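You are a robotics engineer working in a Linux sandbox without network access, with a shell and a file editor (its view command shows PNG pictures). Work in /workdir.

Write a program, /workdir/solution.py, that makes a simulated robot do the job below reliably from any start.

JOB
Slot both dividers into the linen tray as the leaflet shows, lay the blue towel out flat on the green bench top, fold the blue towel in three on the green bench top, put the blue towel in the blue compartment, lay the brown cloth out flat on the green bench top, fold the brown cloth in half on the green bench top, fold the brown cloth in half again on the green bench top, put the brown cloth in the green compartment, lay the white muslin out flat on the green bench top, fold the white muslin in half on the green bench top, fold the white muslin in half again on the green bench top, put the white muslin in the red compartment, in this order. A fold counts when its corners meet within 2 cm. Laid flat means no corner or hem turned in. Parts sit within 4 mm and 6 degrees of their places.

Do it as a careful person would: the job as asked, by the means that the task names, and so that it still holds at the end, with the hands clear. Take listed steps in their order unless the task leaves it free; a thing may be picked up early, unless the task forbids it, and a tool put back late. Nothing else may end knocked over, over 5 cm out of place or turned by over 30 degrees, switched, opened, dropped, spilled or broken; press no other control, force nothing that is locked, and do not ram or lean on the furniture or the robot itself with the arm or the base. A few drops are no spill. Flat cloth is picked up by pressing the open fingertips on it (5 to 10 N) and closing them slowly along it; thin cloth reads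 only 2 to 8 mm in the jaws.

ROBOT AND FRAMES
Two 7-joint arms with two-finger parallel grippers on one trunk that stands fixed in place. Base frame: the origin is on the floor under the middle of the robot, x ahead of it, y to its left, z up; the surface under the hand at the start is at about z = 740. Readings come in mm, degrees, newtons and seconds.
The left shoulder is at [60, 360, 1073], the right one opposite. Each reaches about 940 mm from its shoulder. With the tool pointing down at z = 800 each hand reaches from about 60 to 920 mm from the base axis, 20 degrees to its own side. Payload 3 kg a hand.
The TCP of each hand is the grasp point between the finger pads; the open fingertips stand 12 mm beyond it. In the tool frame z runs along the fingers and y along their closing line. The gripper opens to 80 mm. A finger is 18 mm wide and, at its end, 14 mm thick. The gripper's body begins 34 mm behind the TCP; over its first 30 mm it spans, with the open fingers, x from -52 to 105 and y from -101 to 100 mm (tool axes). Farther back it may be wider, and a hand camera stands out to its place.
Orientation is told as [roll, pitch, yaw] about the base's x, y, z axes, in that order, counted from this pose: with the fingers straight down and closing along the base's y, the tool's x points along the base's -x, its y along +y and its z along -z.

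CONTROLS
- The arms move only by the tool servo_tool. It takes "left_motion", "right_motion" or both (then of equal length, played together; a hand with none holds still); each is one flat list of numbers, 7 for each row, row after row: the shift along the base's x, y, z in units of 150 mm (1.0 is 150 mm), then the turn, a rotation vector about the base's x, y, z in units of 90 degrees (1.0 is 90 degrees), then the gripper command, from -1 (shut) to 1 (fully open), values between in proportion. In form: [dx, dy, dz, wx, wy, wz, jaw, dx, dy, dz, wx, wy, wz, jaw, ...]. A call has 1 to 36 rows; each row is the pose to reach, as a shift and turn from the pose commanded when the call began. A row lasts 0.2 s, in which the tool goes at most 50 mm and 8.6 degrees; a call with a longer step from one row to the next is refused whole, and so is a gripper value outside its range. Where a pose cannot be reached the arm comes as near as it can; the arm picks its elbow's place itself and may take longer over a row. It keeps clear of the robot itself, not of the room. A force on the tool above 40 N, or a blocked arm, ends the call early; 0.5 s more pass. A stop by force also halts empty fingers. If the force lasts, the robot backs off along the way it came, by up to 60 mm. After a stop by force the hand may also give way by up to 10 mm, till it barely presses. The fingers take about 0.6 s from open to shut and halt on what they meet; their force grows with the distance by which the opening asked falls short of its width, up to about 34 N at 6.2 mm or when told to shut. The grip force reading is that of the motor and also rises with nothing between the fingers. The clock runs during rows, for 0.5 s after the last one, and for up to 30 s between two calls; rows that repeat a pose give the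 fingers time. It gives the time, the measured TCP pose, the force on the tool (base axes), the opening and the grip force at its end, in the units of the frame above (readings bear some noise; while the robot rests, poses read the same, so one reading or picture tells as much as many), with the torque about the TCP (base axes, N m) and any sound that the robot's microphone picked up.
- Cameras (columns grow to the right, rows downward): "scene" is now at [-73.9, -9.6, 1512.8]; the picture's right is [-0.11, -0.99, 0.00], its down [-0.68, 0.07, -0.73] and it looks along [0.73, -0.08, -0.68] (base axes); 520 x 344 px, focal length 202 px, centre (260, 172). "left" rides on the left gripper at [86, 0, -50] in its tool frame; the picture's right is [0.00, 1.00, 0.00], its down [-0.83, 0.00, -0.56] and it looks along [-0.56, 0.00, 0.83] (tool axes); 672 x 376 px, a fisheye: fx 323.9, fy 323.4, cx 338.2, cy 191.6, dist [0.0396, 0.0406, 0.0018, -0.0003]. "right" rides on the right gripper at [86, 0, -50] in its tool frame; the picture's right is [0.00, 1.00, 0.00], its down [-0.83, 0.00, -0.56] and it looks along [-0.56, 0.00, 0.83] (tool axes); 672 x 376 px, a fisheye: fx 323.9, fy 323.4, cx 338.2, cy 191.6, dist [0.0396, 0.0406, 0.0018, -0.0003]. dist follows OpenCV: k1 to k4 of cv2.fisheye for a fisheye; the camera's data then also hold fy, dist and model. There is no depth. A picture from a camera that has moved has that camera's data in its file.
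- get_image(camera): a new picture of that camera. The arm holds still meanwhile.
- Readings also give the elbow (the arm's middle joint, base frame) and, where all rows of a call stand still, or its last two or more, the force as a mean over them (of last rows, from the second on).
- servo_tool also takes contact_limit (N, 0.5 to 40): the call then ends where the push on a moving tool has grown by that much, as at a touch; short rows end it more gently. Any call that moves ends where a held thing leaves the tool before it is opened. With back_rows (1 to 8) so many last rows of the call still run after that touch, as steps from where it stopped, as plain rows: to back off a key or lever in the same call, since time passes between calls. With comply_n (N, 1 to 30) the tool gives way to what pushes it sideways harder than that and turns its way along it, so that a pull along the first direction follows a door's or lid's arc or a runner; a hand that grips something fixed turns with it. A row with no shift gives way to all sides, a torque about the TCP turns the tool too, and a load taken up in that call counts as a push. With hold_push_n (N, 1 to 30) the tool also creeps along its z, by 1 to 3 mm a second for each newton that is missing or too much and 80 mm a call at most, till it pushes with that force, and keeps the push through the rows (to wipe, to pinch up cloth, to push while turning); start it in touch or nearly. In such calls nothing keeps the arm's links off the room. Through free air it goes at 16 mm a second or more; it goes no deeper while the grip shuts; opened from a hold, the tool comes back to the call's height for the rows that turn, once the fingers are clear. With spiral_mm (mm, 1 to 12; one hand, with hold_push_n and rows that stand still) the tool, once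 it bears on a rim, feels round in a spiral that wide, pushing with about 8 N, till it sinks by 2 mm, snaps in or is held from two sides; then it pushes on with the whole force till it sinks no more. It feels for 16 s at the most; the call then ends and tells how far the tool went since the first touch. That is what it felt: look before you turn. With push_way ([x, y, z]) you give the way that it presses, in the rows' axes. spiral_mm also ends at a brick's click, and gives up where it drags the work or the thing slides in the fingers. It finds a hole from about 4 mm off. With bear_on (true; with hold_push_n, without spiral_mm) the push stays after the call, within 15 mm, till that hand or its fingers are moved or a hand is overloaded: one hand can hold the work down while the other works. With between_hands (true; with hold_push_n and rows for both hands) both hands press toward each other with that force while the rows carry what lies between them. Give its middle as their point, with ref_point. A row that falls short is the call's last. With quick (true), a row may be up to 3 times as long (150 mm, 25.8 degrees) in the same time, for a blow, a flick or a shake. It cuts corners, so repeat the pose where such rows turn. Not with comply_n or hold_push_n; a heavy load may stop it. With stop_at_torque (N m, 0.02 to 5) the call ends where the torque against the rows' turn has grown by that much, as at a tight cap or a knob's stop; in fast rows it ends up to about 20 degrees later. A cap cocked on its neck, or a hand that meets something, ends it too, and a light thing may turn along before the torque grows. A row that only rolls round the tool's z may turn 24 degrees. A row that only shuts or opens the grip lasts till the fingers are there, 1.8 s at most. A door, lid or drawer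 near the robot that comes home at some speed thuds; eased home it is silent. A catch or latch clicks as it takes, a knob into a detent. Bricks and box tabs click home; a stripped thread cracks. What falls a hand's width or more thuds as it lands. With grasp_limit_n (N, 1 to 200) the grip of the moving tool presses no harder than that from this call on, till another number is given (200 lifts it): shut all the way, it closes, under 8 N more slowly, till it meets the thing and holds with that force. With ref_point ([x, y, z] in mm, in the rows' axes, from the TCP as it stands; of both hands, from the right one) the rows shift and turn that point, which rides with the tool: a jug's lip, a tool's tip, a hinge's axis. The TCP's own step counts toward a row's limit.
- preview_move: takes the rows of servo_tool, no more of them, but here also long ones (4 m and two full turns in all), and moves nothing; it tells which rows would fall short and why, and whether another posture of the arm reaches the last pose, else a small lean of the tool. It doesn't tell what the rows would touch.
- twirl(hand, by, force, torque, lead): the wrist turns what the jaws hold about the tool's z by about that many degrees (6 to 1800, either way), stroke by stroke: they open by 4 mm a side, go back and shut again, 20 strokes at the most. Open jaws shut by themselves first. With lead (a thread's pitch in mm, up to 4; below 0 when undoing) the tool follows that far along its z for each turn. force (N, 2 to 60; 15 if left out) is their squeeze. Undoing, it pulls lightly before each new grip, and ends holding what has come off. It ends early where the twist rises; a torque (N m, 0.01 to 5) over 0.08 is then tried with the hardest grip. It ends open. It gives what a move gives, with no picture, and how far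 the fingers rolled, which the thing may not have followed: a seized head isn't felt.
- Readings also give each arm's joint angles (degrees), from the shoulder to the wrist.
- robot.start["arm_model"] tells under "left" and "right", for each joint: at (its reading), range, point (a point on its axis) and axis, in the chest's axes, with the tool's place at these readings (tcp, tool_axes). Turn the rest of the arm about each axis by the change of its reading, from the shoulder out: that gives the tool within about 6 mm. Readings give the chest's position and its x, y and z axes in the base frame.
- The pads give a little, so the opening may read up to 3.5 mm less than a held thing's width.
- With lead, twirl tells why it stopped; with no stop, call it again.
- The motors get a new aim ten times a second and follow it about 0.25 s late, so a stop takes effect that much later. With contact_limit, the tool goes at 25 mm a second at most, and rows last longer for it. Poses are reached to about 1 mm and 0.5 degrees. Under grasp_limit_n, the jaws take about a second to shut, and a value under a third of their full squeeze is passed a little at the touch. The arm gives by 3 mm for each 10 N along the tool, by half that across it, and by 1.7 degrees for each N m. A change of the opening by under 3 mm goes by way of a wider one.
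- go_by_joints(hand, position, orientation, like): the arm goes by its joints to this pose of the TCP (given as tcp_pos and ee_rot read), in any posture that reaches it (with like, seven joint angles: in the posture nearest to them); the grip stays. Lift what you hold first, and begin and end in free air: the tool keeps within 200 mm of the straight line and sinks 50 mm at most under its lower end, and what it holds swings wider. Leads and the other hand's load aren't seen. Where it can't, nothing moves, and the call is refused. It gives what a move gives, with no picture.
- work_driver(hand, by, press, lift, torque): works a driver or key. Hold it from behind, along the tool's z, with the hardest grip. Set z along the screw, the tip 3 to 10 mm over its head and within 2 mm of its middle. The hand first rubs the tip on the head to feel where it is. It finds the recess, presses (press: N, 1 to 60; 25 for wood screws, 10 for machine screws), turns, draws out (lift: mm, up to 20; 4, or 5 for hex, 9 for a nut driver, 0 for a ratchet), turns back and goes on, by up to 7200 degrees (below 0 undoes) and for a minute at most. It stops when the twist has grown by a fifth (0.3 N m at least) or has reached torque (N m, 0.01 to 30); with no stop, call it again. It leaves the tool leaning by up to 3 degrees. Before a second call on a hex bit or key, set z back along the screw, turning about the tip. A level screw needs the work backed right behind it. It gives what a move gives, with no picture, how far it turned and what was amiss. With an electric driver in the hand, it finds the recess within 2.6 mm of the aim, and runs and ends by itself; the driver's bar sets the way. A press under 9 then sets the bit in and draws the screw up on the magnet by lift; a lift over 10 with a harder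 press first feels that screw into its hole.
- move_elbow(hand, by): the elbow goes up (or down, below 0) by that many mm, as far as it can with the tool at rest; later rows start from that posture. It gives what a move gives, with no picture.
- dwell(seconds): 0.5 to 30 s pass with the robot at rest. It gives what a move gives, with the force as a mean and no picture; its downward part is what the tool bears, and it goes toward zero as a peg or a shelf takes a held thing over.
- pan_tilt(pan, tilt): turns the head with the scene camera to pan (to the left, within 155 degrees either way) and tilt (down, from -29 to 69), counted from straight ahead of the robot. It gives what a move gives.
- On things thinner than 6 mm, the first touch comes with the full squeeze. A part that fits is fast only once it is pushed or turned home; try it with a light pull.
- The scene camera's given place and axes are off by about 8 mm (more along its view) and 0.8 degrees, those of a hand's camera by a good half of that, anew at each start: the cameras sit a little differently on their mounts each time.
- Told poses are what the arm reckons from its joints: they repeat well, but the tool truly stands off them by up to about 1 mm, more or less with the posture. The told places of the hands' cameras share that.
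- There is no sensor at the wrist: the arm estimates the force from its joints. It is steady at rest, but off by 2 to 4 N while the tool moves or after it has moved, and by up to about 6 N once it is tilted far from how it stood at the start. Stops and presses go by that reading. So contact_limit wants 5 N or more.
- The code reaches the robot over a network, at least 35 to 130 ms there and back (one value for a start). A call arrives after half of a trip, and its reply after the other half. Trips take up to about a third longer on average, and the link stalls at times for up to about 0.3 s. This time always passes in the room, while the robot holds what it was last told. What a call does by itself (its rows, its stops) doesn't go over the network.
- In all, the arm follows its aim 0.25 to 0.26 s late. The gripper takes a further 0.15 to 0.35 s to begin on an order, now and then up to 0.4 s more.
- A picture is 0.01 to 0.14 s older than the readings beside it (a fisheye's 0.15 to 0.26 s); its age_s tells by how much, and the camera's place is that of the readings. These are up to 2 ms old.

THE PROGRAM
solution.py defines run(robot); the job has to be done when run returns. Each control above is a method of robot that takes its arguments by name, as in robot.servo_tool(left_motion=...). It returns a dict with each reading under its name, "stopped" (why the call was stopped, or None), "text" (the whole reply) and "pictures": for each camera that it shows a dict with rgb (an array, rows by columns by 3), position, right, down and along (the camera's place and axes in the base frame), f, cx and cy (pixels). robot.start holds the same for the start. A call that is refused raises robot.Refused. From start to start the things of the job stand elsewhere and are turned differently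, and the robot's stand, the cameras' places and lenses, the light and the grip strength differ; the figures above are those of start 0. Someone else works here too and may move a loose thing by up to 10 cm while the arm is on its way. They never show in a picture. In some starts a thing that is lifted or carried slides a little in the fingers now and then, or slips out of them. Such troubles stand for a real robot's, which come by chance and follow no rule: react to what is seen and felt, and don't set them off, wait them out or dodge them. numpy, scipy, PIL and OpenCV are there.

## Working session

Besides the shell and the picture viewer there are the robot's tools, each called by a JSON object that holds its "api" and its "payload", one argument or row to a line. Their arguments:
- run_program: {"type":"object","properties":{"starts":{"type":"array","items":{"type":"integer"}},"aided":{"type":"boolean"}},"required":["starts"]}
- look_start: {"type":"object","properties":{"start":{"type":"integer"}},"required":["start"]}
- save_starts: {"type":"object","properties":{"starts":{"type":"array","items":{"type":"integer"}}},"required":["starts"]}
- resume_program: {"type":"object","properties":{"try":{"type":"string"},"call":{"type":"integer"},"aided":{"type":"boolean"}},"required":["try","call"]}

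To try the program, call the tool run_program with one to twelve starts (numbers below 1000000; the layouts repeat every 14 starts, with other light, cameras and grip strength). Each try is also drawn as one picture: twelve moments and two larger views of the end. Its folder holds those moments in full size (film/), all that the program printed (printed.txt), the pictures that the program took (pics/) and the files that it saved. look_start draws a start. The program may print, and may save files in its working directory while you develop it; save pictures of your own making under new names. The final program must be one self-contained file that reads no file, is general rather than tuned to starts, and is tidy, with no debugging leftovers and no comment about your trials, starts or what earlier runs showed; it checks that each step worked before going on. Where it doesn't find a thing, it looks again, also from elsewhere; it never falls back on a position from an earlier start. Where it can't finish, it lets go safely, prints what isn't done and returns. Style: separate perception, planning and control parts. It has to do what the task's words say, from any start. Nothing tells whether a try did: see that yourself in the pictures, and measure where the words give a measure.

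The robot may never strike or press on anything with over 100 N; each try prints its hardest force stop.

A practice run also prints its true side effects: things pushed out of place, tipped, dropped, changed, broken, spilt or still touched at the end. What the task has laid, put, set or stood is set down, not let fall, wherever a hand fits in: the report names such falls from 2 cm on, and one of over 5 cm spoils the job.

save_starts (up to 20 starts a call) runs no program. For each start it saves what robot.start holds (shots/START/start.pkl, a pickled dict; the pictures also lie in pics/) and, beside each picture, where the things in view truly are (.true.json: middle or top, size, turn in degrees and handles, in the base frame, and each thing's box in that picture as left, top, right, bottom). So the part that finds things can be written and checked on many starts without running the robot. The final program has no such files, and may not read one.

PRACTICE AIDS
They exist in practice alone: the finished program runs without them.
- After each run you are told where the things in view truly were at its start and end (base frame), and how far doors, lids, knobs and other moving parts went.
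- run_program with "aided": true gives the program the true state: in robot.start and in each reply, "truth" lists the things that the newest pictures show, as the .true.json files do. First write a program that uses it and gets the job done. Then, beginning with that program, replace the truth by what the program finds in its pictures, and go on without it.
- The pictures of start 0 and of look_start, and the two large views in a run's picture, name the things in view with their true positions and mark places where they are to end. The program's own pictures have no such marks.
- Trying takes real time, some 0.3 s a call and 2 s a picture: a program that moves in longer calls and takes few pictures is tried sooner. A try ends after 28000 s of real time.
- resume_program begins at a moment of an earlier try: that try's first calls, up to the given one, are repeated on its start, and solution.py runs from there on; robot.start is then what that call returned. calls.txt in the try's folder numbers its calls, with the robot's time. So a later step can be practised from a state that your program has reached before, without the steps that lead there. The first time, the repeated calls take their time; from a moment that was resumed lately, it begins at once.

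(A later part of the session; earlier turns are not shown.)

```bash
cd /workdir; ls dev runs; wc -l dev/p*.py
```

```text
dev:
base0.py
build.sh
ds.py
e_a.py
e_cal.py
e_dev.py
e_div.py
e_f.py
e_g.py
e_h.py
e_i.py
e_j.py
e_k.py
e_lib.py
e_sq.py
ed.py
harness.py
kinks.py
lg.sh
mkcal.py
mkds.py
mont.py
off.py
p0_head.py
p1_geom.py
p2a_view.py
p2b_tray.py
p2c_cloth.py
p2d_panel.py
p3a_pose.py
p3b_cloth.py
p3c_fold.py
p4a_arms.py
p4b_handling.py
p5a_job.py
p5b_cloth.py
pk.sh
seq.py
t_cal.py
t_cal2.py
t_cal3.py
t_col.py
t_div.py
t_div2.py
t_flat.py
t_pair.py
t_pair2.py
t_seg.py
t_sit.py
t_tip.py

runs:
002_start0
003_start0
003_start3
003_start6
004_start0
004_start3
004_start6
005_start0
005_start1
005_start2
005_start3
005_start4
005_start5
005_start6
005_start7
006_start2
006_start7
007_start1
007_start3
007_start5
007_start7
008_start0
008_start1
008_start12
008_start13
008_start3
008_start8
009_start0
009_start1
009_start12
009_start13
009_start5
009_start8
010_start1
010_start13
010_start3
010_start5
010_start8
011_start10
011_start2
011_start4
011_start9
012_start0
012_start1
012_start10
012_start11
012_start2
012_start3
012_start4
012_start5
012_start6
012_start7
012_start8
012_start9
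013_start8
014_start7
015_start0
015_start1
015_start10
015_start11
015_start2
015_start3
015_start4
015_start5
015_start6
015_start7
015_start8
015_start9
016_start6
017_start6
018_start6
019_start6
020_start6
021_start6
022_start6
023_start0
023_start1
023_start10
023_start11
023_start2
023_start3
023_start4
023_start5
023_start6
023_start7
023_start8
023_start9
024_start6
025_start6
026_start6
027_start6
028_start6
029_start2
   67 dev/p0_head.py
   68 dev/p1_geom.py
  197 dev/p2a_view.py
  173 dev/p2b_tray.py
  136 dev/p2c_cloth.py
  101 dev/p2d_panel.py
  204 dev/p3a_pose.py
  216 dev/p3b_cloth.py
  149 dev/p3c_fold.py
  139 dev/p4a_arms.py
   84 dev/p4b_handling.py
  142 dev/p5a_job.py
  326 dev/p5b_cloth.py
 2002 total
```

```bash
cd /workdir/dev; cat p0_head.py p1_geom.py p2a_view.py
```

```text
"""Fit the dividers into the linen tray, then spread, fold and stow three cloths.

Lengths are in mm, angles in degrees, forces in N; places are in the robot's base frame.
The file has four parts: geometry, perception, planning and control. The job follows them.
"""
import itertools
from dataclasses import dataclass, replace

import cv2
import numpy as np
from scipy import ndimage
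from scipy.optimize import least_squares
from scipy.spatial.transform import Rotation

# The robot
HANDS = ("left", "right")
SIDE = {"left": 1.0, "right": -1.0}
SHOULDER = {"left": np.array([60.0, 360.0, 1073.0]), "right": np.array([60.0, -360.0, 1073.0])}
WRIST_REACH, WRIST_BEHIND_TCP, WRIST_ASIDE = 715.0, 207.0, 88.0
WRIST_TURN = (-203.0, 113.0)
FINGERTIP, FULLY_OPEN = 12.0, 80.0
GRIPPER_UNDERSIDE = [(x, y, -34.0) for x, half in ((-52, 60), (0, 101), (105, 60)) for y in (-half, half)]
HAND_BALLS = np.array([(0, -70, -62, 36), (0, 70, -62, 36), (0, 0, -70, 52), (75, -35, -60, 36),
                       (75, 35, -60, 36), (0, 0, -140, 58), (0, 0, -215, 62)], float)
CAMERA_IN_TOOL, CAMERA_SQUINT = np.array([86.0, 0.0, -50.0]), 34.0

# The bench, the tray and its dividers
BENCH_Z, BENCH_WIDTH, BENCH_RIM = 740.0, 1176.0, 12.0
BACK_LIMIT = 960.0
TRAY_HALF, TRAY_INNER_HALF = 186.0, 178.0
TRAY_FLOOR_Z, TRAY_RIM_Z = BENCH_Z + 6.0, BENCH_Z + 40.0
PATCH_NEAR, PATCH_FAR = 12.0, 171.0
COMPARTMENT_MIDDLE = 91.5
DIVIDER_THICKNESS, DIVIDER_HEIGHT = 10.0, 42.0


@dataclass(frozen=True)
class Divider:
    """A divider, its place in the tray's frame, and where along it the fingers may hold it."""
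    name: str
    length: float
    place: tuple
    turn: float
    holds: tuple


DIVIDERS = (Divider("long divider", 354.0, (0.0, 0.0), 0.0, (28.0, -28.0)),
            Divider("short divider", 171.0, (0.0, COMPARTMENT_MIDDLE), 90.0, (0, 25, -25, 45, -45)))


@dataclass(frozen=True)
class Cloth:
    """A cloth and its place in the tray's frame. Each fold takes its front so far over its depth."""
    name: str
    colour: str
    size: tuple
    folds: tuple
    compartment: str
    place: tuple


CLOTHS = (Cloth("blue towel", "blue", (415.0, 297.0), (0.655, 1.0), "blue", (0.0, -COMPARTMENT_MIDDLE)),
          Cloth("brown cloth", "brown", (277.0, 277.0), (1.0, 1.0), "green",
                (COMPARTMENT_MIDDLE, COMPARTMENT_MIDDLE)),
          Cloth("white muslin", "white", (277.0, 277.0), (1.0, 1.0), "red",
                (-COMPARTMENT_MIDDLE, COMPARTMENT_MIDDLE)))
CLOTH_COLOURS = tuple(cloth.colour for cloth in CLOTHS)


# ----------------------------------------------------------------------------------------------
# Geometry
# ----------------------------------------------------------------------------------------------

UP = np.array([0.0, 0.0, 1.0])
FINGERS_DOWN = np.diag([-1.0, 1.0, -1.0])


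def unit(v):
    v = np.asarray(v, float)
    return v / max(np.linalg.norm(v), 1e-9)


def heading(degrees):
    return np.array([np.cos(np.radians(degrees)), np.sin(np.radians(degrees))])


def bearing(v):
    return float(np.degrees(np.arctan2(v[1], v[0])))


def left_of(v):
    return np.array([-v[1], v[0]])


def wrap(angle, period=360.0):
    return (angle + period / 2) % period - period / 2


def dist(a, b):
    return float(np.linalg.norm(np.asarray(a, float) - np.asarray(b, float)))


def logistic(odds):
    return float(1 / (1 + np.exp(-odds)))


def at_height(xy, z):
    xy = np.asarray(xy, float)
    return np.concatenate([xy[..., :2], np.full(xy.shape[:-1] + (1,), z)], axis=-1)


def rotation(vector_degrees):
    return Rotation.from_rotvec(np.asarray(vector_degrees, float), degrees=True).as_matrix()


def fit_line(points):
    """The middle of the points, and their direction from the first toward the last."""
    middle = points.mean(axis=0)
    direction = np.linalg.svd(points - middle, full_matrices=False)[2][0]
    return middle, direction if direction @ (points[-1] - points[0]) >= 0 else -direction


@dataclass
class Frame:
    """A place and a turn in the plane of the bench."""
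    origin: np.ndarray
    yaw: float

    def world(self, local):
        local, x = np.asarray(local, float), heading(self.yaw)
        return self.origin + local[..., :1] * x + local[..., 1:2] * left_of(x)

    def local(self, world):
        x = heading(self.yaw)
        return (np.asarray(world, float)[..., :2] - self.origin) @ np.array([x, left_of(x)]).T


# ----------------------------------------------------------------------------------------------
# Perception
# ----------------------------------------------------------------------------------------------

# Colours as log(red/green), log(blue/green), counted from the green of the bench top.
TINT = {"bench": (0.0, 0.0), "wood": (0.40, -0.34), "red patch": (0.92, -0.05),
        "green patch": (-0.26, -0.28), "blue patch": (-0.21, 0.45),
        "blue": (-0.17, 0.41), "brown": (0.43, -0.33), "white": (0.17, 0.04)}


class Camera:
    """What has been learnt of a camera: the errors of its told pose, and its colour cast.

    `mount` holds a shift and a turn in the camera's axes, then the arm's tilt about x and y.
    """
    MOUNT_SPREAD = (4.0, 4.0, 4.0, 0.45, 0.45, 0.45, 0.3, 0.3)

    def __init__(self):
        self.mount = np.zeros(8)
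        self.bench_chroma = np.zeros(2)

    def learn_cast(self, view):
        self.bench_chroma = np.zeros(2)
        rgb, shown = view.sample(Grid(550, 1000, -450, 450, 4.0).points(BENCH_Z))
        tints, commonest = view.tint(rgb[shown]), np.array([-0.19, -0.10])
        for radius in (0.2, 0.12, 0.08, 0.06):
            near = np.linalg.norm(tints - commonest, axis=1) < radius
            if near.sum() > 50:
                commonest = np.median(tints[near], axis=0)
        self.bench_chroma = commonest


class View:
    """One picture, and the mapping between it and the room."""

    def __init__(self, picture, camera, opening=None):
        self.picture, self.camera = picture, camera
        self.told_axes = Rotation.from_matrix(
            np.array([picture[k] for k in ("right", "down", "along")], float).T).as_matrix()
        self.rgb = np.asarray(picture["rgb"], np.float32)
        self.free = self._outside_fingers(opening)

    @property
    def position(self):
        return self.picture["position"] + self.told_axes @ self.camera.mount[:3]

    def _pixels(self, in_camera):
        p = self.picture
        radius = np.maximum(np.hypot(in_camera[..., 0], in_camera[..., 1]), 1e-9)
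        angle = np.minimum(np.arctan2(radius, in_camera[..., 2]), 1.5)
        if p.get("model") == "fisheye":
            bent = angle * np.polyval(list(p["dist"])[::-1] + [1.0], angle ** 2)
        else:
            bent = np.tan(angle)
        focal = np.array([p["f"], p.get("fy", p["f"])])
        return in_camera[..., :2] * (bent / radius)[..., None] * focal + [p["cx"], p["cy"]]

    def project(self, points):
        mount = self.camera.mount
        axes = rotation([*mount[6:], 0.0]) @ self.told_axes @ rotation(mount[3:6])
        return self._pixels((points - self.position) @ axes) - 0.5

    def slid_to(self, points, z):
        """Where the lines of sight through these points cross a height."""
        rays = points - self.position
        return self.position + rays * (z - self.position[2]) / rays[..., 2:]

    def _outside_fingers(self, opening):
        free = np.ones(self.rgb.shape[:2], np.uint8)
        if opening is not None:
            camera_axes = np.array([[0, 1, 0], [-0.83, 0, -0.56], [-0.56, 0, 0.83]]).T
            for side in (-1, 1):
                box = [(x, side * (opening / 2 + y), z) for x in (-16, 16)
                       for y, z in ((-8, 16), (22, 16), (42, -36), (-8, -36))]
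                outline = self._pixels((np.array(box) - CAMERA_IN_TOOL) @ camera_axes)
                cv2.fillConvexPoly(free, cv2.convexHull(outline.astype(np.int32)), 0)
        free[[0, -1], :] = free[:, [0, -1]] = 0
        return free

    def sample(self, points):
        """Colours at a 2-D array of points in the room, and which of them the picture shows."""
        x, y = np.moveaxis(self.project(points).astype(np.float32), -1, 0)
        return (cv2.remap(self.rgb, x, y, cv2.INTER_LINEAR),
                cv2.remap(self.free, x, y, cv2.INTER_NEAREST) > 0)

    def tint(self, rgb):
        """Colour ratios, which are much the same in light and in shade."""
        log = np.log(rgb + 4.0)
        return log[..., ::2] - log[..., 1:2] - self.camera.bench_chroma

    def mismatch(self, rgb, name):
        """How far colours are from a named one. Overexposure makes it paler."""
        fullness = np.where(rgb.max(axis=-1, keepdims=True) > 248, 0.7, 1.0)
        return np.linalg.norm(self.tint(rgb) - fullness * TINT[name], axis=-1)

    def coloured(self, points, name, tolerance):
        rgb, shown = self.sample(points)
        return shown & (self.mismatch(cv2.blur(rgb, (3, 3)), name) < tolerance)


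class Grid:
    """A level raster: rows run along x, columns along y."""

    def __init__(self, x0, x1, y0, y1, step):
        self.first, self.step = np.array([x0, y0], float), step
        self.xy = np.stack(np.meshgrid(np.arange(x0, x1, step), np.arange(y0, y1, step),
                                       indexing="ij"), axis=-1).astype(float)

    @classmethod
    def around(cls, xy, half, step):
        return cls(xy[0] - half, xy[0] + half, xy[1] - half, xy[1] + half, step)

    def points(self, z):
        return at_height(self.xy, z)

    def at(self, raster, xy):
        cell = np.moveaxis((np.asarray(xy) - self.first) / self.step, -1, 0)
        return ndimage.map_coordinates(raster.astype(np.float32), cell, order=1)


def blobs(mask, least=1):
    """The connected parts of a mask, largest first."""
    count, labels, stats, _ = cv2.connectedComponentsWithStats(mask.astype(np.uint8))
    order = 1 + np.argsort(-stats[1:count, cv2.CC_STAT_AREA])
    return [labels == i for i in order if stats[i, cv2.CC_STAT_AREA] >= least]


def opened(mask, size):
    disc = cv2.getStructuringElement(cv2.MORPH_ELLIPSE, (size, size))
    return cv2.morphologyEx(mask.astype(np.uint8), cv2.MORPH_OPEN, disc) > 0


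def find_edges(view, points, outward, inside, outside, search):
    """Look along `outward` from each point for the step between two colours.

    Gives which points have such a step, and the pixels of those steps.
    """
    pixel = np.median(np.linalg.norm(points - view.position, axis=1)) / view.picture["f"]
    offsets = np.arange(-search - 3 * pixel, search + 3 * pixel, pixel / 4)
    lines = points[:, None] + offsets[:, None] * outward[:, None]
    rgb, shown = view.sample(lines)
    change = np.subtract(TINT[outside], TINT[inside])
    share = (view.tint(rgb) - TINT[inside]) @ change / (change @ change)
    slope = ndimage.gaussian_filter1d(np.clip(share, -0.2, 1.2), 4, axis=1, order=1)
    rows = np.arange(len(points))
    peak = 10 + np.argmax(slope[:, 10:-10], axis=1)
    before, after = rgb[rows, peak - 10], rgb[rows, peak + 10]
    found = (shown[rows, peak - 10] & shown[rows, peak + 10]
             & (view.mismatch(before, inside) < 0.22) & (view.mismatch(after, outside) < 0.35))
    across = rgb[rows[:, None], peak[:, None] + np.arange(-10, 11)] - before[:, None]
    step = after - before
    mixed = np.einsum("nkc,nc->nk", across, step) / (np.sum(step ** 2, axis=1)[:, None] + 1e-6)
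    where = offsets[peak] + (0.5 - mixed).sum(axis=1) * pixel / 4
    found &= np.abs(where - offsets[peak]) < 1.5 * pixel
    return found, view.project(points + where[:, None] * outward)[found]


def along_edges(edges, spacing):
    """Points on (start, end) edges with their normals, which point to the edge's right."""
    points, normals = [], []
    for start, end in np.asarray(edges, float):
        count = max(int(dist(start, end) / spacing), 2)
        points += list(start + np.linspace(0.06, 0.94, count)[:, None] * (end - start))
        normals += [-left_of(unit(end - start))] * count
    return np.array(points), np.array(normals)


def box_edges(x0, x1, y0, y1):
    corners = [(x0, y0), (x1, y0), (x1, y1), (x0, y1)]
    return list(zip(corners, corners[1:] + corners[:1]))


class EdgeMatch:
    """Points of a model's edges, paired with the edges that one view shows."""

    def __init__(self, view, frame, z, local, normals, inside, outside, search):
        self.view, self.z, self.local, self.pixels, self.normals = view, z, local[:0], None, None
        if len(local) == 0:
            return
        points = at_height(frame.world(local), z)
        outward = at_height(frame.world(normals) - frame.origin, 0.0)
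        found, self.pixels = find_edges(view, points, outward, inside, outside, search)
        tangent = view.project(points + np.cross(UP, outward)) - view.project(points)
        tangent = tangent[found] / np.linalg.norm(tangent[found], axis=1, keepdims=True)
        self.local, self.normals = local[found], tangent[:, ::-1] * [1, -1]

    def errors(self, frame):
        if len(self.local) == 0:
            return np.zeros(0)
        pixels = self.view.project(at_height(frame.world(self.local), self.z))
        return np.sum((pixels - self.pixels) * self.normals, axis=1)


def robust_fit(errors, start, scale):
    return least_squares(errors, start, loss="cauchy", f_scale=scale, max_nfev=25).x
```

```bash
cd /workdir/dev; cat p2b_tray.py p2c_cloth.py p2d_panel.py
```

```text
# The tray's frame: x runs from the red compartment to the green one, the blue one lies at -y.
PATCHES = {"red patch": (-PATCH_FAR, -PATCH_NEAR, PATCH_NEAR, PATCH_FAR),
           "green patch": (PATCH_NEAR, PATCH_FAR, PATCH_NEAR, PATCH_FAR),
           "blue patch": (-PATCH_FAR, PATCH_FAR, -PATCH_FAR, -PATCH_NEAR)}


def spot_tray(view):
    """The tray's rough frame from two neighbouring floor patches, or None."""
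    grid = Grid(400, 1200, -1000, 700, 4.0)
    points = grid.points(TRAY_FLOOR_Z)
    middles = {}
    for name, (x0, x1, y0, y1) in PATCHES.items():
        least = 0.4 * (x1 - x0) * (y1 - y0) / grid.step ** 2
        parts = blobs(opened(view.coloured(points, name, 0.2), 3), least)
        middles[name] = [grid.xy[part].mean(axis=0) for part in parts]
    for other, direction in (("green patch", 0.0), ("blue patch", -63.4)):
        apart = COMPARTMENT_MIDDLE * (2.0 if other == "green patch" else np.sqrt(5.0))
        for red, middle in itertools.product(middles["red patch"], middles[other]):
            if abs(dist(red, middle) - apart) < 30:
                turned = Frame(red, bearing(middle - red) - direction)
                return Frame(turned.world([COMPARTMENT_MIDDLE, -COMPARTMENT_MIDDLE]), turned.yaw)
    return None


def match_tray(view, tray, search):
    eye = tray.local(view.position)
    wall_share = (TRAY_RIM_Z - TRAY_FLOOR_Z) / (view.position[2] - TRAY_FLOOR_Z)
    matches = []
    for name, box in PATCHES.items():
        local, normals = along_edges(box_edges(*box), 9.0)
        beyond = local + 2.0 * normals
        clear = np.abs(beyond + wall_share * (eye - beyond)).max(axis=1) < TRAY_INNER_HALF
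        matches.append(EdgeMatch(view, tray, TRAY_FLOOR_Z, local[clear], normals[clear],
                                 name, "wood", search))
    return matches


def spot_bench(view):
    """The frame at the near left corner of the green top, x pointing away; or None."""
    grid = Grid(350, 950, -500, 900, 3.0)
    parts = blobs(opened(view.coloured(grid.points(BENCH_Z), "bench", 0.085), 3), 4000)
    if not parts:
        return None
    green = grid.xy[parts[0]]

    def corner(yaw):
        turned = Frame(np.zeros(2), yaw)
        local = turned.local(green)
        near, left = np.percentile(local[:, 0], 0.2), np.percentile(local[:, 1], 99.9)
        return np.sum(local[:, 0] < near + 15), Frame(turned.world([near, left]), yaw)

    return max(map(corner, np.arange(-20, 20.1, 0.5)), key=lambda c: c[0])[1]


def match_bench(view, bench, search):
    local, normals = along_edges([((0, 0), (0, -1100)), ((550, 0), (0, 0))], 12.0)
    near = np.linalg.norm(bench.world(local) - view.position[:2], axis=1) < 550
    return [EdgeMatch(view, bench, BENCH_Z, local[near], normals[near], "bench", "wood", search)]


def calibrate(views, cameras, tray, bench):
    """Fit the cameras' mounts, the tray and the bench to the edges in many views.

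    The mounts are written into `cameras`. Also gives the median error in pixels.
    """
    mount_spread = np.tile(Camera.MOUNT_SPREAD, len(cameras))

    def unpack(p):
        for camera, mount in zip(cameras, np.split(p[6:], len(cameras))):
            camera.mount = mount
        return Frame(p[0:2], p[2]), Frame(p[3:5], p[5])

    def errors(p):
        tray, bench = unpack(p)
        return np.concatenate([m.errors(tray) for m in on_tray]
                              + [m.errors(bench) for m in on_bench] + [0.3 * p[6:] / mount_spread])

    p = np.concatenate([tray.origin, [tray.yaw], bench.origin, [bench.yaw]]
                       + [camera.mount for camera in cameras])
    for search in (20.0, 8.0, 3.0):
        tray, bench = unpack(p)
        on_tray = [m for view in views for m in match_tray(view, tray, search)]
        on_bench = [m for view in views for m in match_bench(view, bench, search)]
        p = robust_fit(errors, p, search / 8)
    return (*unpack(p), float(np.median(np.abs(errors(p)))))


def fit_frame(frame, match, least):
    """Refine a frame by the edges that `match(frame, search)` finds; None if too few agree."""
    for search in (14.0, 14.0, 6.0, 2.5):
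        matches, start = match(frame, search), np.append(frame.origin, frame.yaw)

        def errors(p):
            return np.concatenate([m.errors(Frame(p[:2], p[2])) for m in matches]
                                  + [0.2 * (p - start)])

        p = robust_fit(errors, start, search / 6)
        frame = Frame(p[:2], p[2])
    return frame if np.sum(np.abs(errors(p)) < 1.2) >= least else None


def find_tray(view):
    rough = spot_tray(view)
    return rough and fit_frame(rough, lambda frame, search: match_tray(view, frame, search), 60)


def spot_divider(views, divider, tray, bench):
    """The rough frame of a divider that stands on the bench, x along it; or None."""
    grid = Grid(500, 1100, -900, 600, 3.0)
    points = grid.points(BENCH_Z + DIVIDER_HEIGHT / 2)
    on_bench = bench.local(grid.xy)
    wood = (on_bench[..., 0] > 4) & (on_bench[..., 1] < -4) & (on_bench[..., 1] > 4 - BENCH_WIDTH)
    seen = np.zeros_like(wood)
    for view in views:
        shown = view.sample(points)[1]
        for z in (BENCH_Z, TRAY_RIM_Z):
            shown &= np.abs(tray.local(view.slid_to(points, z))).max(axis=-1) > TRAY_HALF + 4
        wood &= view.coloured(points, "wood", 0.25) | ~shown
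        seen |= shown
    wood &= seen
    half, best = divider.length / 2, (0.6, None)
    offsets = Grid.around((0, 0), 3 * (half // 3 + 14) + 1.5, 3.0).xy + 1.5
    for yaw in np.arange(-90, 90, 2.0):
        along, across = np.abs(np.moveaxis(Frame(np.zeros(2), yaw).local(offsets), -1, 0))
        core = (along < half) & (across < 3.5)
        flanks = (along < half) & (np.abs(across - 27) < 4)
        ends = (np.abs(along - half - 26) < 10) & (across < 5)
        kernel = core / core.sum() - flanks / flanks.sum() - ends / ends.sum()
        score = cv2.filter2D(wood.astype(np.float32), -1, kernel, borderType=cv2.BORDER_CONSTANT)
        if score.max() > best[0]:
            best = score.max(), Frame(grid.xy[score > score.max() - 0.005].mean(axis=0), yaw)
    return best[1]


def match_divider(view, divider, frame, search):
    """Match the outline of a standing divider: of each face the lower edge if it is in sight."""
    half, thin = divider.length / 2, DIVIDER_THICKNESS / 2
    eye, matches = frame.local(view.position), []
    for edge in box_edges(-half, half, -thin, thin):
        is_end = dist(*edge) <= DIVIDER_THICKNESS
        local, normals = along_edges([edge], 1.0 if is_end else 6.0)
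        keep = np.abs(local[:, 1]) < 3 if is_end else np.abs(local[:, 0]) > 16
        z = BENCH_Z if (eye - local[0]) @ normals[0] > 0 else BENCH_Z + DIVIDER_HEIGHT
        matches.append(EdgeMatch(view, frame, z, local[keep], normals[keep], "wood", "bench", search))
    return matches


def find_divider(view, divider, tray, bench):
    """The exact frame of a standing divider, from a view from above it; or None."""
    rough = spot_divider([view], divider, tray, bench)
    frame = rough and fit_frame(rough, lambda f, search: match_divider(view, divider, f, search),
                                divider.length / 8)
    if frame and any(len(end.local) >= 3 for end in match_divider(view, divider, frame, 2.5)[1::2]):
        return frame
    return None


def sits_in_slots(view, divider, tray):
    """Whether the divider's top stands where it should, seen from the red compartment's side.

    Both of its halves must hide the floor patch behind them, and no more of it than they should.
    """
    frame = Frame(tray.world(divider.place), tray.yaw + divider.turn)
    along = np.outer((-1, 1), np.linspace(0.15, 0.33, 12) * divider.length)

    def patch_seen(across):
        local = np.stack([along, np.full_like(along, across)], axis=-1)
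        rgb, shown = view.sample(at_height(frame.world(local), TRAY_FLOOR_Z + DIVIDER_HEIGHT))
        return np.mean(shown & (view.mismatch(rgb, "green patch" if divider.turn else "blue patch") < 0.25), axis=1)

    return patch_seen(0.0).max() < 0.3 and patch_seen(-DIVIDER_THICKNESS - 1).min() > 0.5


@dataclass(eq=False)
class Tip:
    """A place where a cloth's outline juts out. It may be a corner, or the end of a fold."""
    xy: np.ndarray
    index: int
    inward: np.ndarray
    edges: dict
    angle: float
    bluntness: float
    runs: tuple
    mottle: float
    parallax: float

    @property
    def chance(self):
        """How likely this is an own corner: those are square or keen, crisp, even and low."""
        return logistic(np.interp(self.angle, (42, 60, 88, 110, 150), (5.0, 3.2, 2.5, 0.7, -1.2))
                        - 0.4 * min(self.bluntness, 6) - 0.8 * np.log(12 * self.mottle + 0.25)
                        - 0.55 * np.log1p(self.parallax))


def colour_share(view, points, colour):
    """How fully each point shows the cloth's colour rather than the bench's or another cloth's."""
    rgb, shown = view.sample(points)
    rgb = cv2.GaussianBlur(rgb, (0, 0), 0.7)
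    tints, own = view.tint(rgb), np.array(TINT[colour])
    share = np.clip(tints @ own / (own @ own), 0.0, 1.0)
    rivals = np.min([np.linalg.norm(tints - TINT[other], axis=-1) * (1.6 if other == "white" else 1.0)
                     for other in CLOTH_COLOURS if other != colour], axis=0)
    mine = np.linalg.norm(tints - share[..., None] * own, axis=-1)
    share[rivals < mine * (1.6 if colour == "white" else 1.0)] = 0.0
    return share, shown, rgb.sum(axis=-1)


class Outline:
    """What a cloth covers of a level surface, as far as all views agree on it."""
    STEP = 2.0

    def __init__(self, grid, mask, shares, brightness):
        self.grid, self.mask, self.shares, self.brightness = grid, mask, shares, brightness
        self.area = mask.sum() * grid.step ** 2
        self.middle = grid.xy[mask].mean(axis=0)
        self.depth = ndimage.distance_transform_edt(mask) * grid.step
        self.rim = self._trace_rim()

    @classmethod
    def find(cls, views, colour, grid, allowed, z=BENCH_Z + 1):
        shares, shown, brightness = zip(*(colour_share(v, grid.points(z), colour) for v in views))
        shares = [np.where(seen, share, 1.0) for share, seen in zip(shares, shown)]
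        covered = (np.min(shares, axis=0) > 0.45) & np.any(shown, axis=0) & allowed
        cores = blobs(opened(covered, 7), 3000 / grid.step ** 2)
        if not cores:
            return None
        mask = ndimage.binary_dilation(cores[0], iterations=8, mask=opened(covered, 2) | cores[0])
        mask = ndimage.binary_fill_holes(mask)
        middle = at_height(grid.xy[mask].mean(axis=0), z)
        nearest = np.argmin([dist(view.position, middle) for view in views])
        return cls(grid, mask, shares, brightness[nearest])

    def _trace_rim(self):
        """Evenly spaced points round the cloth, anticlockwise."""
        fine = cv2.resize(self.mask.astype(np.float32), None, fx=3, fy=3, interpolation=cv2.INTER_LINEAR)
        contours = cv2.findContours((fine > 0.4).astype(np.uint8), cv2.RETR_EXTERNAL,
                                    cv2.CHAIN_APPROX_NONE)[0]
        cells = max(contours, key=len)[:, 0, ::-1].astype(float)
        points = self.grid.first + ndimage.gaussian_filter1d(cells - 1, 2.5, axis=0,
                                                             mode="wrap") * self.grid.step / 3
        closed = np.vstack([points, points[:1]])
        along = np.append(0.0, np.cumsum(np.linalg.norm(np.diff(closed, axis=0), axis=1)))
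        steps = np.arange(0.0, along[-1] - self.STEP / 2, self.STEP)
        return np.stack([np.interp(steps, along, closed[:, k]) for k in (0, 1)], axis=1)

    def stretch(self, index, first, last):
        """The rim's points from `first` to `last` mm on from a point of it."""
        way = 1 if last >= first else -1
        offsets = np.arange(round(first / self.STEP), round(last / self.STEP) + way, way)
        return self.rim[(index + offsets) % len(self.rim)]

    def straight_run(self, index, way, tolerance=2.5):
        """How far the rim runs straight on from a point."""
        length = 16.0
        while length < 420:
            points = self.stretch(index, 6 * way, (length + 6) * way)
            if np.abs((points - points[0]) @ left_of(unit(points[-1] - points[0]))).max() > tolerance:
                break
            length += 6
        return length

    def tips(self):
        ahead, behind = (np.roll(self.rim, k, axis=0) - self.rim for k in (-9, 9))
        turn = 180 - np.degrees(np.arctan2(ahead[:, 0] * behind[:, 1] - ahead[:, 1] * behind[:, 0],
                                           np.sum(ahead * behind, axis=1))) % 360
        peaks = (turn == ndimage.maximum_filter1d(turn, 19, mode="wrap")) & (turn > 28)
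        return [self._tip(index) for index in np.flatnonzero(peaks)]

    def _tip(self, index):
        (a, u), (b, v) = (fit_line(self.stretch(index, 6 * way, 30 * way)) for way in (1, -1))
        inward = unit(left_of(u) - left_of(v)) if u @ v < 0 else unit(u + v)
        xy = self.rim[index]
        bluntness = (abs((xy - a) @ left_of(u)) + abs((xy - b) @ left_of(v))) / 2
        near = np.linalg.norm(self.grid.xy - xy, axis=-1) < 45
        inside = self.brightness[near & (self.depth > 4.5)]
        mottle = inside.std() / inside.mean() if len(inside) > 5 else 1.0
        disputed = near & (np.ptp(self.shares, axis=0) > 0.5)
        return Tip(xy, index, inward, {1: u, -1: v}, float(np.degrees(np.arccos(np.clip(u @ v, -1, 1)))), bluntness,
                   (self.straight_run(index, 1), self.straight_run(index, -1)), mottle,
                   disputed.sum() * self.grid.step ** 2 / 90)

    def foothold(self, way):
        """A spot well inside the cloth: near its edge toward `way`, or its middle if that is zero."""
        spots = self.grid.xy[self.depth >= min(30.0 if any(way) else 55.0, self.depth.max() - 2)] - self.middle
        merit = spots @ way - 0.8 * np.abs(spots @ left_of(way)) - 0.1 * np.linalg.norm(spots, axis=1)
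        return self.middle + spots[np.argmax(merit)]

    def box(self):
        """The smallest rectangle round the cloth: its frame, x along the longer side, and its size."""
        middle, size, turn = cv2.minAreaRect(self.rim.astype(np.float32))
        turn += 90.0 if size[1] > size[0] else 0.0
        return Frame(np.array(middle), wrap(turn, 180.0)), np.array(sorted(size, reverse=True))


def sight_limit(colour):
    """How near a cloth can be seen, in the bench's frame: a brown one is lost on the wooden rim."""
    return 2.0 if colour == "brown" else 4.0 - BENCH_RIM


def find_cloth(views, colour, tray, bench):
    """The outline of a cloth that lies on the bench, or None."""
    grid = Grid(500, 1000, -500, 560, 2.0)
    on_bench = bench.local(grid.xy)
    allowed = ((on_bench[..., 0] > sight_limit(colour)) & (on_bench[..., 1] < -2)
               & (np.abs(tray.local(grid.xy)).max(axis=-1) > TRAY_HALF + 4)
               & ((grid.xy[..., 0] < BACK_LIMIT + 10) | (on_bench[..., 1] > -300)))
    return Outline.find(views, colour, grid, allowed)


def sturdy_line(points):
    """A point and the direction of the line that most of the points keep to."""
    fitted = cv2.fitLine(points.astype(np.float32), cv2.DIST_L1, 0, 0.01, 0.001).ravel().astype(float)
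    return fitted[2:], fitted[:2]


def crossing(first, second):
    """Where two lines meet, each given by a point and a direction."""
    (a, u), (b, v) = first, second
    return a + u * ((b - a) @ left_of(v)) / (u @ left_of(v))


@dataclass(frozen=True, eq=False)
class Panel:
    """The four-sided figure that a cloth's outline comes nearest to.

    The corners run anticlockwise from the front hem's left end. `gaps` tells how far the outline
    stays from each of them, `waviness` how far it strays from the sides between them.
    """
    corners: np.ndarray
    gaps: np.ndarray
    waviness: float

    @classmethod
    def fit(cls, outline):
        frame, size = outline.box()
        corners = frame.world(np.array([(-1, 1), (-1, -1), (1, -1), (1, 1)]) * size / 2)
        for _ in range(2):
            sides = list(zip(corners, np.roll(corners, -1, axis=0)))
            off = np.array([np.abs((outline.rim - a) @ left_of(unit(b - a))) for a, b in sides])
            lines, strays = [], []
            for k, (a, b) in enumerate(sides):
                along = (outline.rim - a) @ unit(b - a)
                points = outline.rim[(off.argmin(axis=0) == k) & (along > 16) & (along < dist(a, b) - 16)]
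                points = points if len(points) > 10 else np.array([a, b])
                line = sturdy_line(points)
                lines.append(line if abs(line[1] @ unit(b - a)) > 0.9 else (a, unit(b - a)))
                strays.append(np.abs((points - lines[-1][0]) @ left_of(lines[-1][1])).max())
            corners = np.array([crossing(lines[k - 1], lines[k]) for k in range(4)], float)
        gaps = np.linalg.norm(outline.rim - corners[:, None], axis=2).min(axis=1)
        return cls(corners, gaps, max(strays)).facing(0.0)

    @property
    def middle(self):
        return self.corners.mean(axis=0)

    @property
    def yaw(self):
        """The bearing from the front hem's middle to the back hem's."""
        return bearing(self.corners[2:].mean(axis=0) - self.corners[:2].mean(axis=0))

    @property
    def sides(self):
        return np.linalg.norm(np.roll(self.corners, -1, axis=0) - self.corners, axis=1)

    @property
    def size(self):
        """The depth from the front hem, and the width along it."""
        return np.array([self.sides[1::2].mean(), self.sides[::2].mean()])

    @property
    def frame(self):
        return Frame(self.middle, self.yaw)

    def rolled(self, by):
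        return replace(self, corners=np.roll(self.corners, by, axis=0), gaps=np.roll(self.gaps, by))

    def facing(self, yaw):
        """The same panel, with that hem as its front which brings its yaw nearest to this one."""
        return min(map(self.rolled, range(4)), key=lambda panel: abs(wrap(panel.yaw - yaw)))

    def lengthwise(self, yaw):
        """Like facing, but with a short hem as the front."""
        ends = [panel for panel in map(self.rolled, range(4)) if panel.size[0] >= panel.size[1]]
        return min(ends, key=lambda panel: abs(wrap(panel.yaw - yaw)))

    def completed(self, depth):
        """This panel, whose front is hidden, with its sides drawn out to that depth."""
        front = [back + depth * unit(front - back) for front, back in zip(self.corners, self.corners[[3, 2]])]
        return replace(self, corners=np.vstack([front, self.corners[2:]]))


def find_back_corners(views, colour, expected, width):
    """The left and the right end of a cloth's far edge, seen while its front is held up; or None."""
    grid = Grid(expected[0] - 65, expected[0] + 45, expected[1] - width / 2 - 45, expected[1] + width / 2 + 45, 2.0)
    outline = Outline.find(views, colour, grid, True)
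    if outline is None:
        return None
    rim = outline.rim
    back = rim[(rim[:, 0] > outline.middle[0]) & (np.abs(rim[:, 1] - outline.middle[1]) < width / 2 - 22)]
    if len(back) < 10 or back[:, 0].max() > expected[0] + 41:
        return None
    origin, direction = sturdy_line(back)
    frame = Frame(origin, wrap(bearing(left_of(direction)), 180.0))
    behind, aside = frame.local(rim).T
    ends = [aside[(np.abs(behind + 26) < 12) & (side * aside > width / 2 - 30)] for side in (1, -1)]
    if min(map(len, ends)) < 5 or abs(np.median(ends[0]) - np.median(ends[1]) - width) > 25:
        return None
    return frame.world([(0.0, np.median(end)) for end in ends])
```

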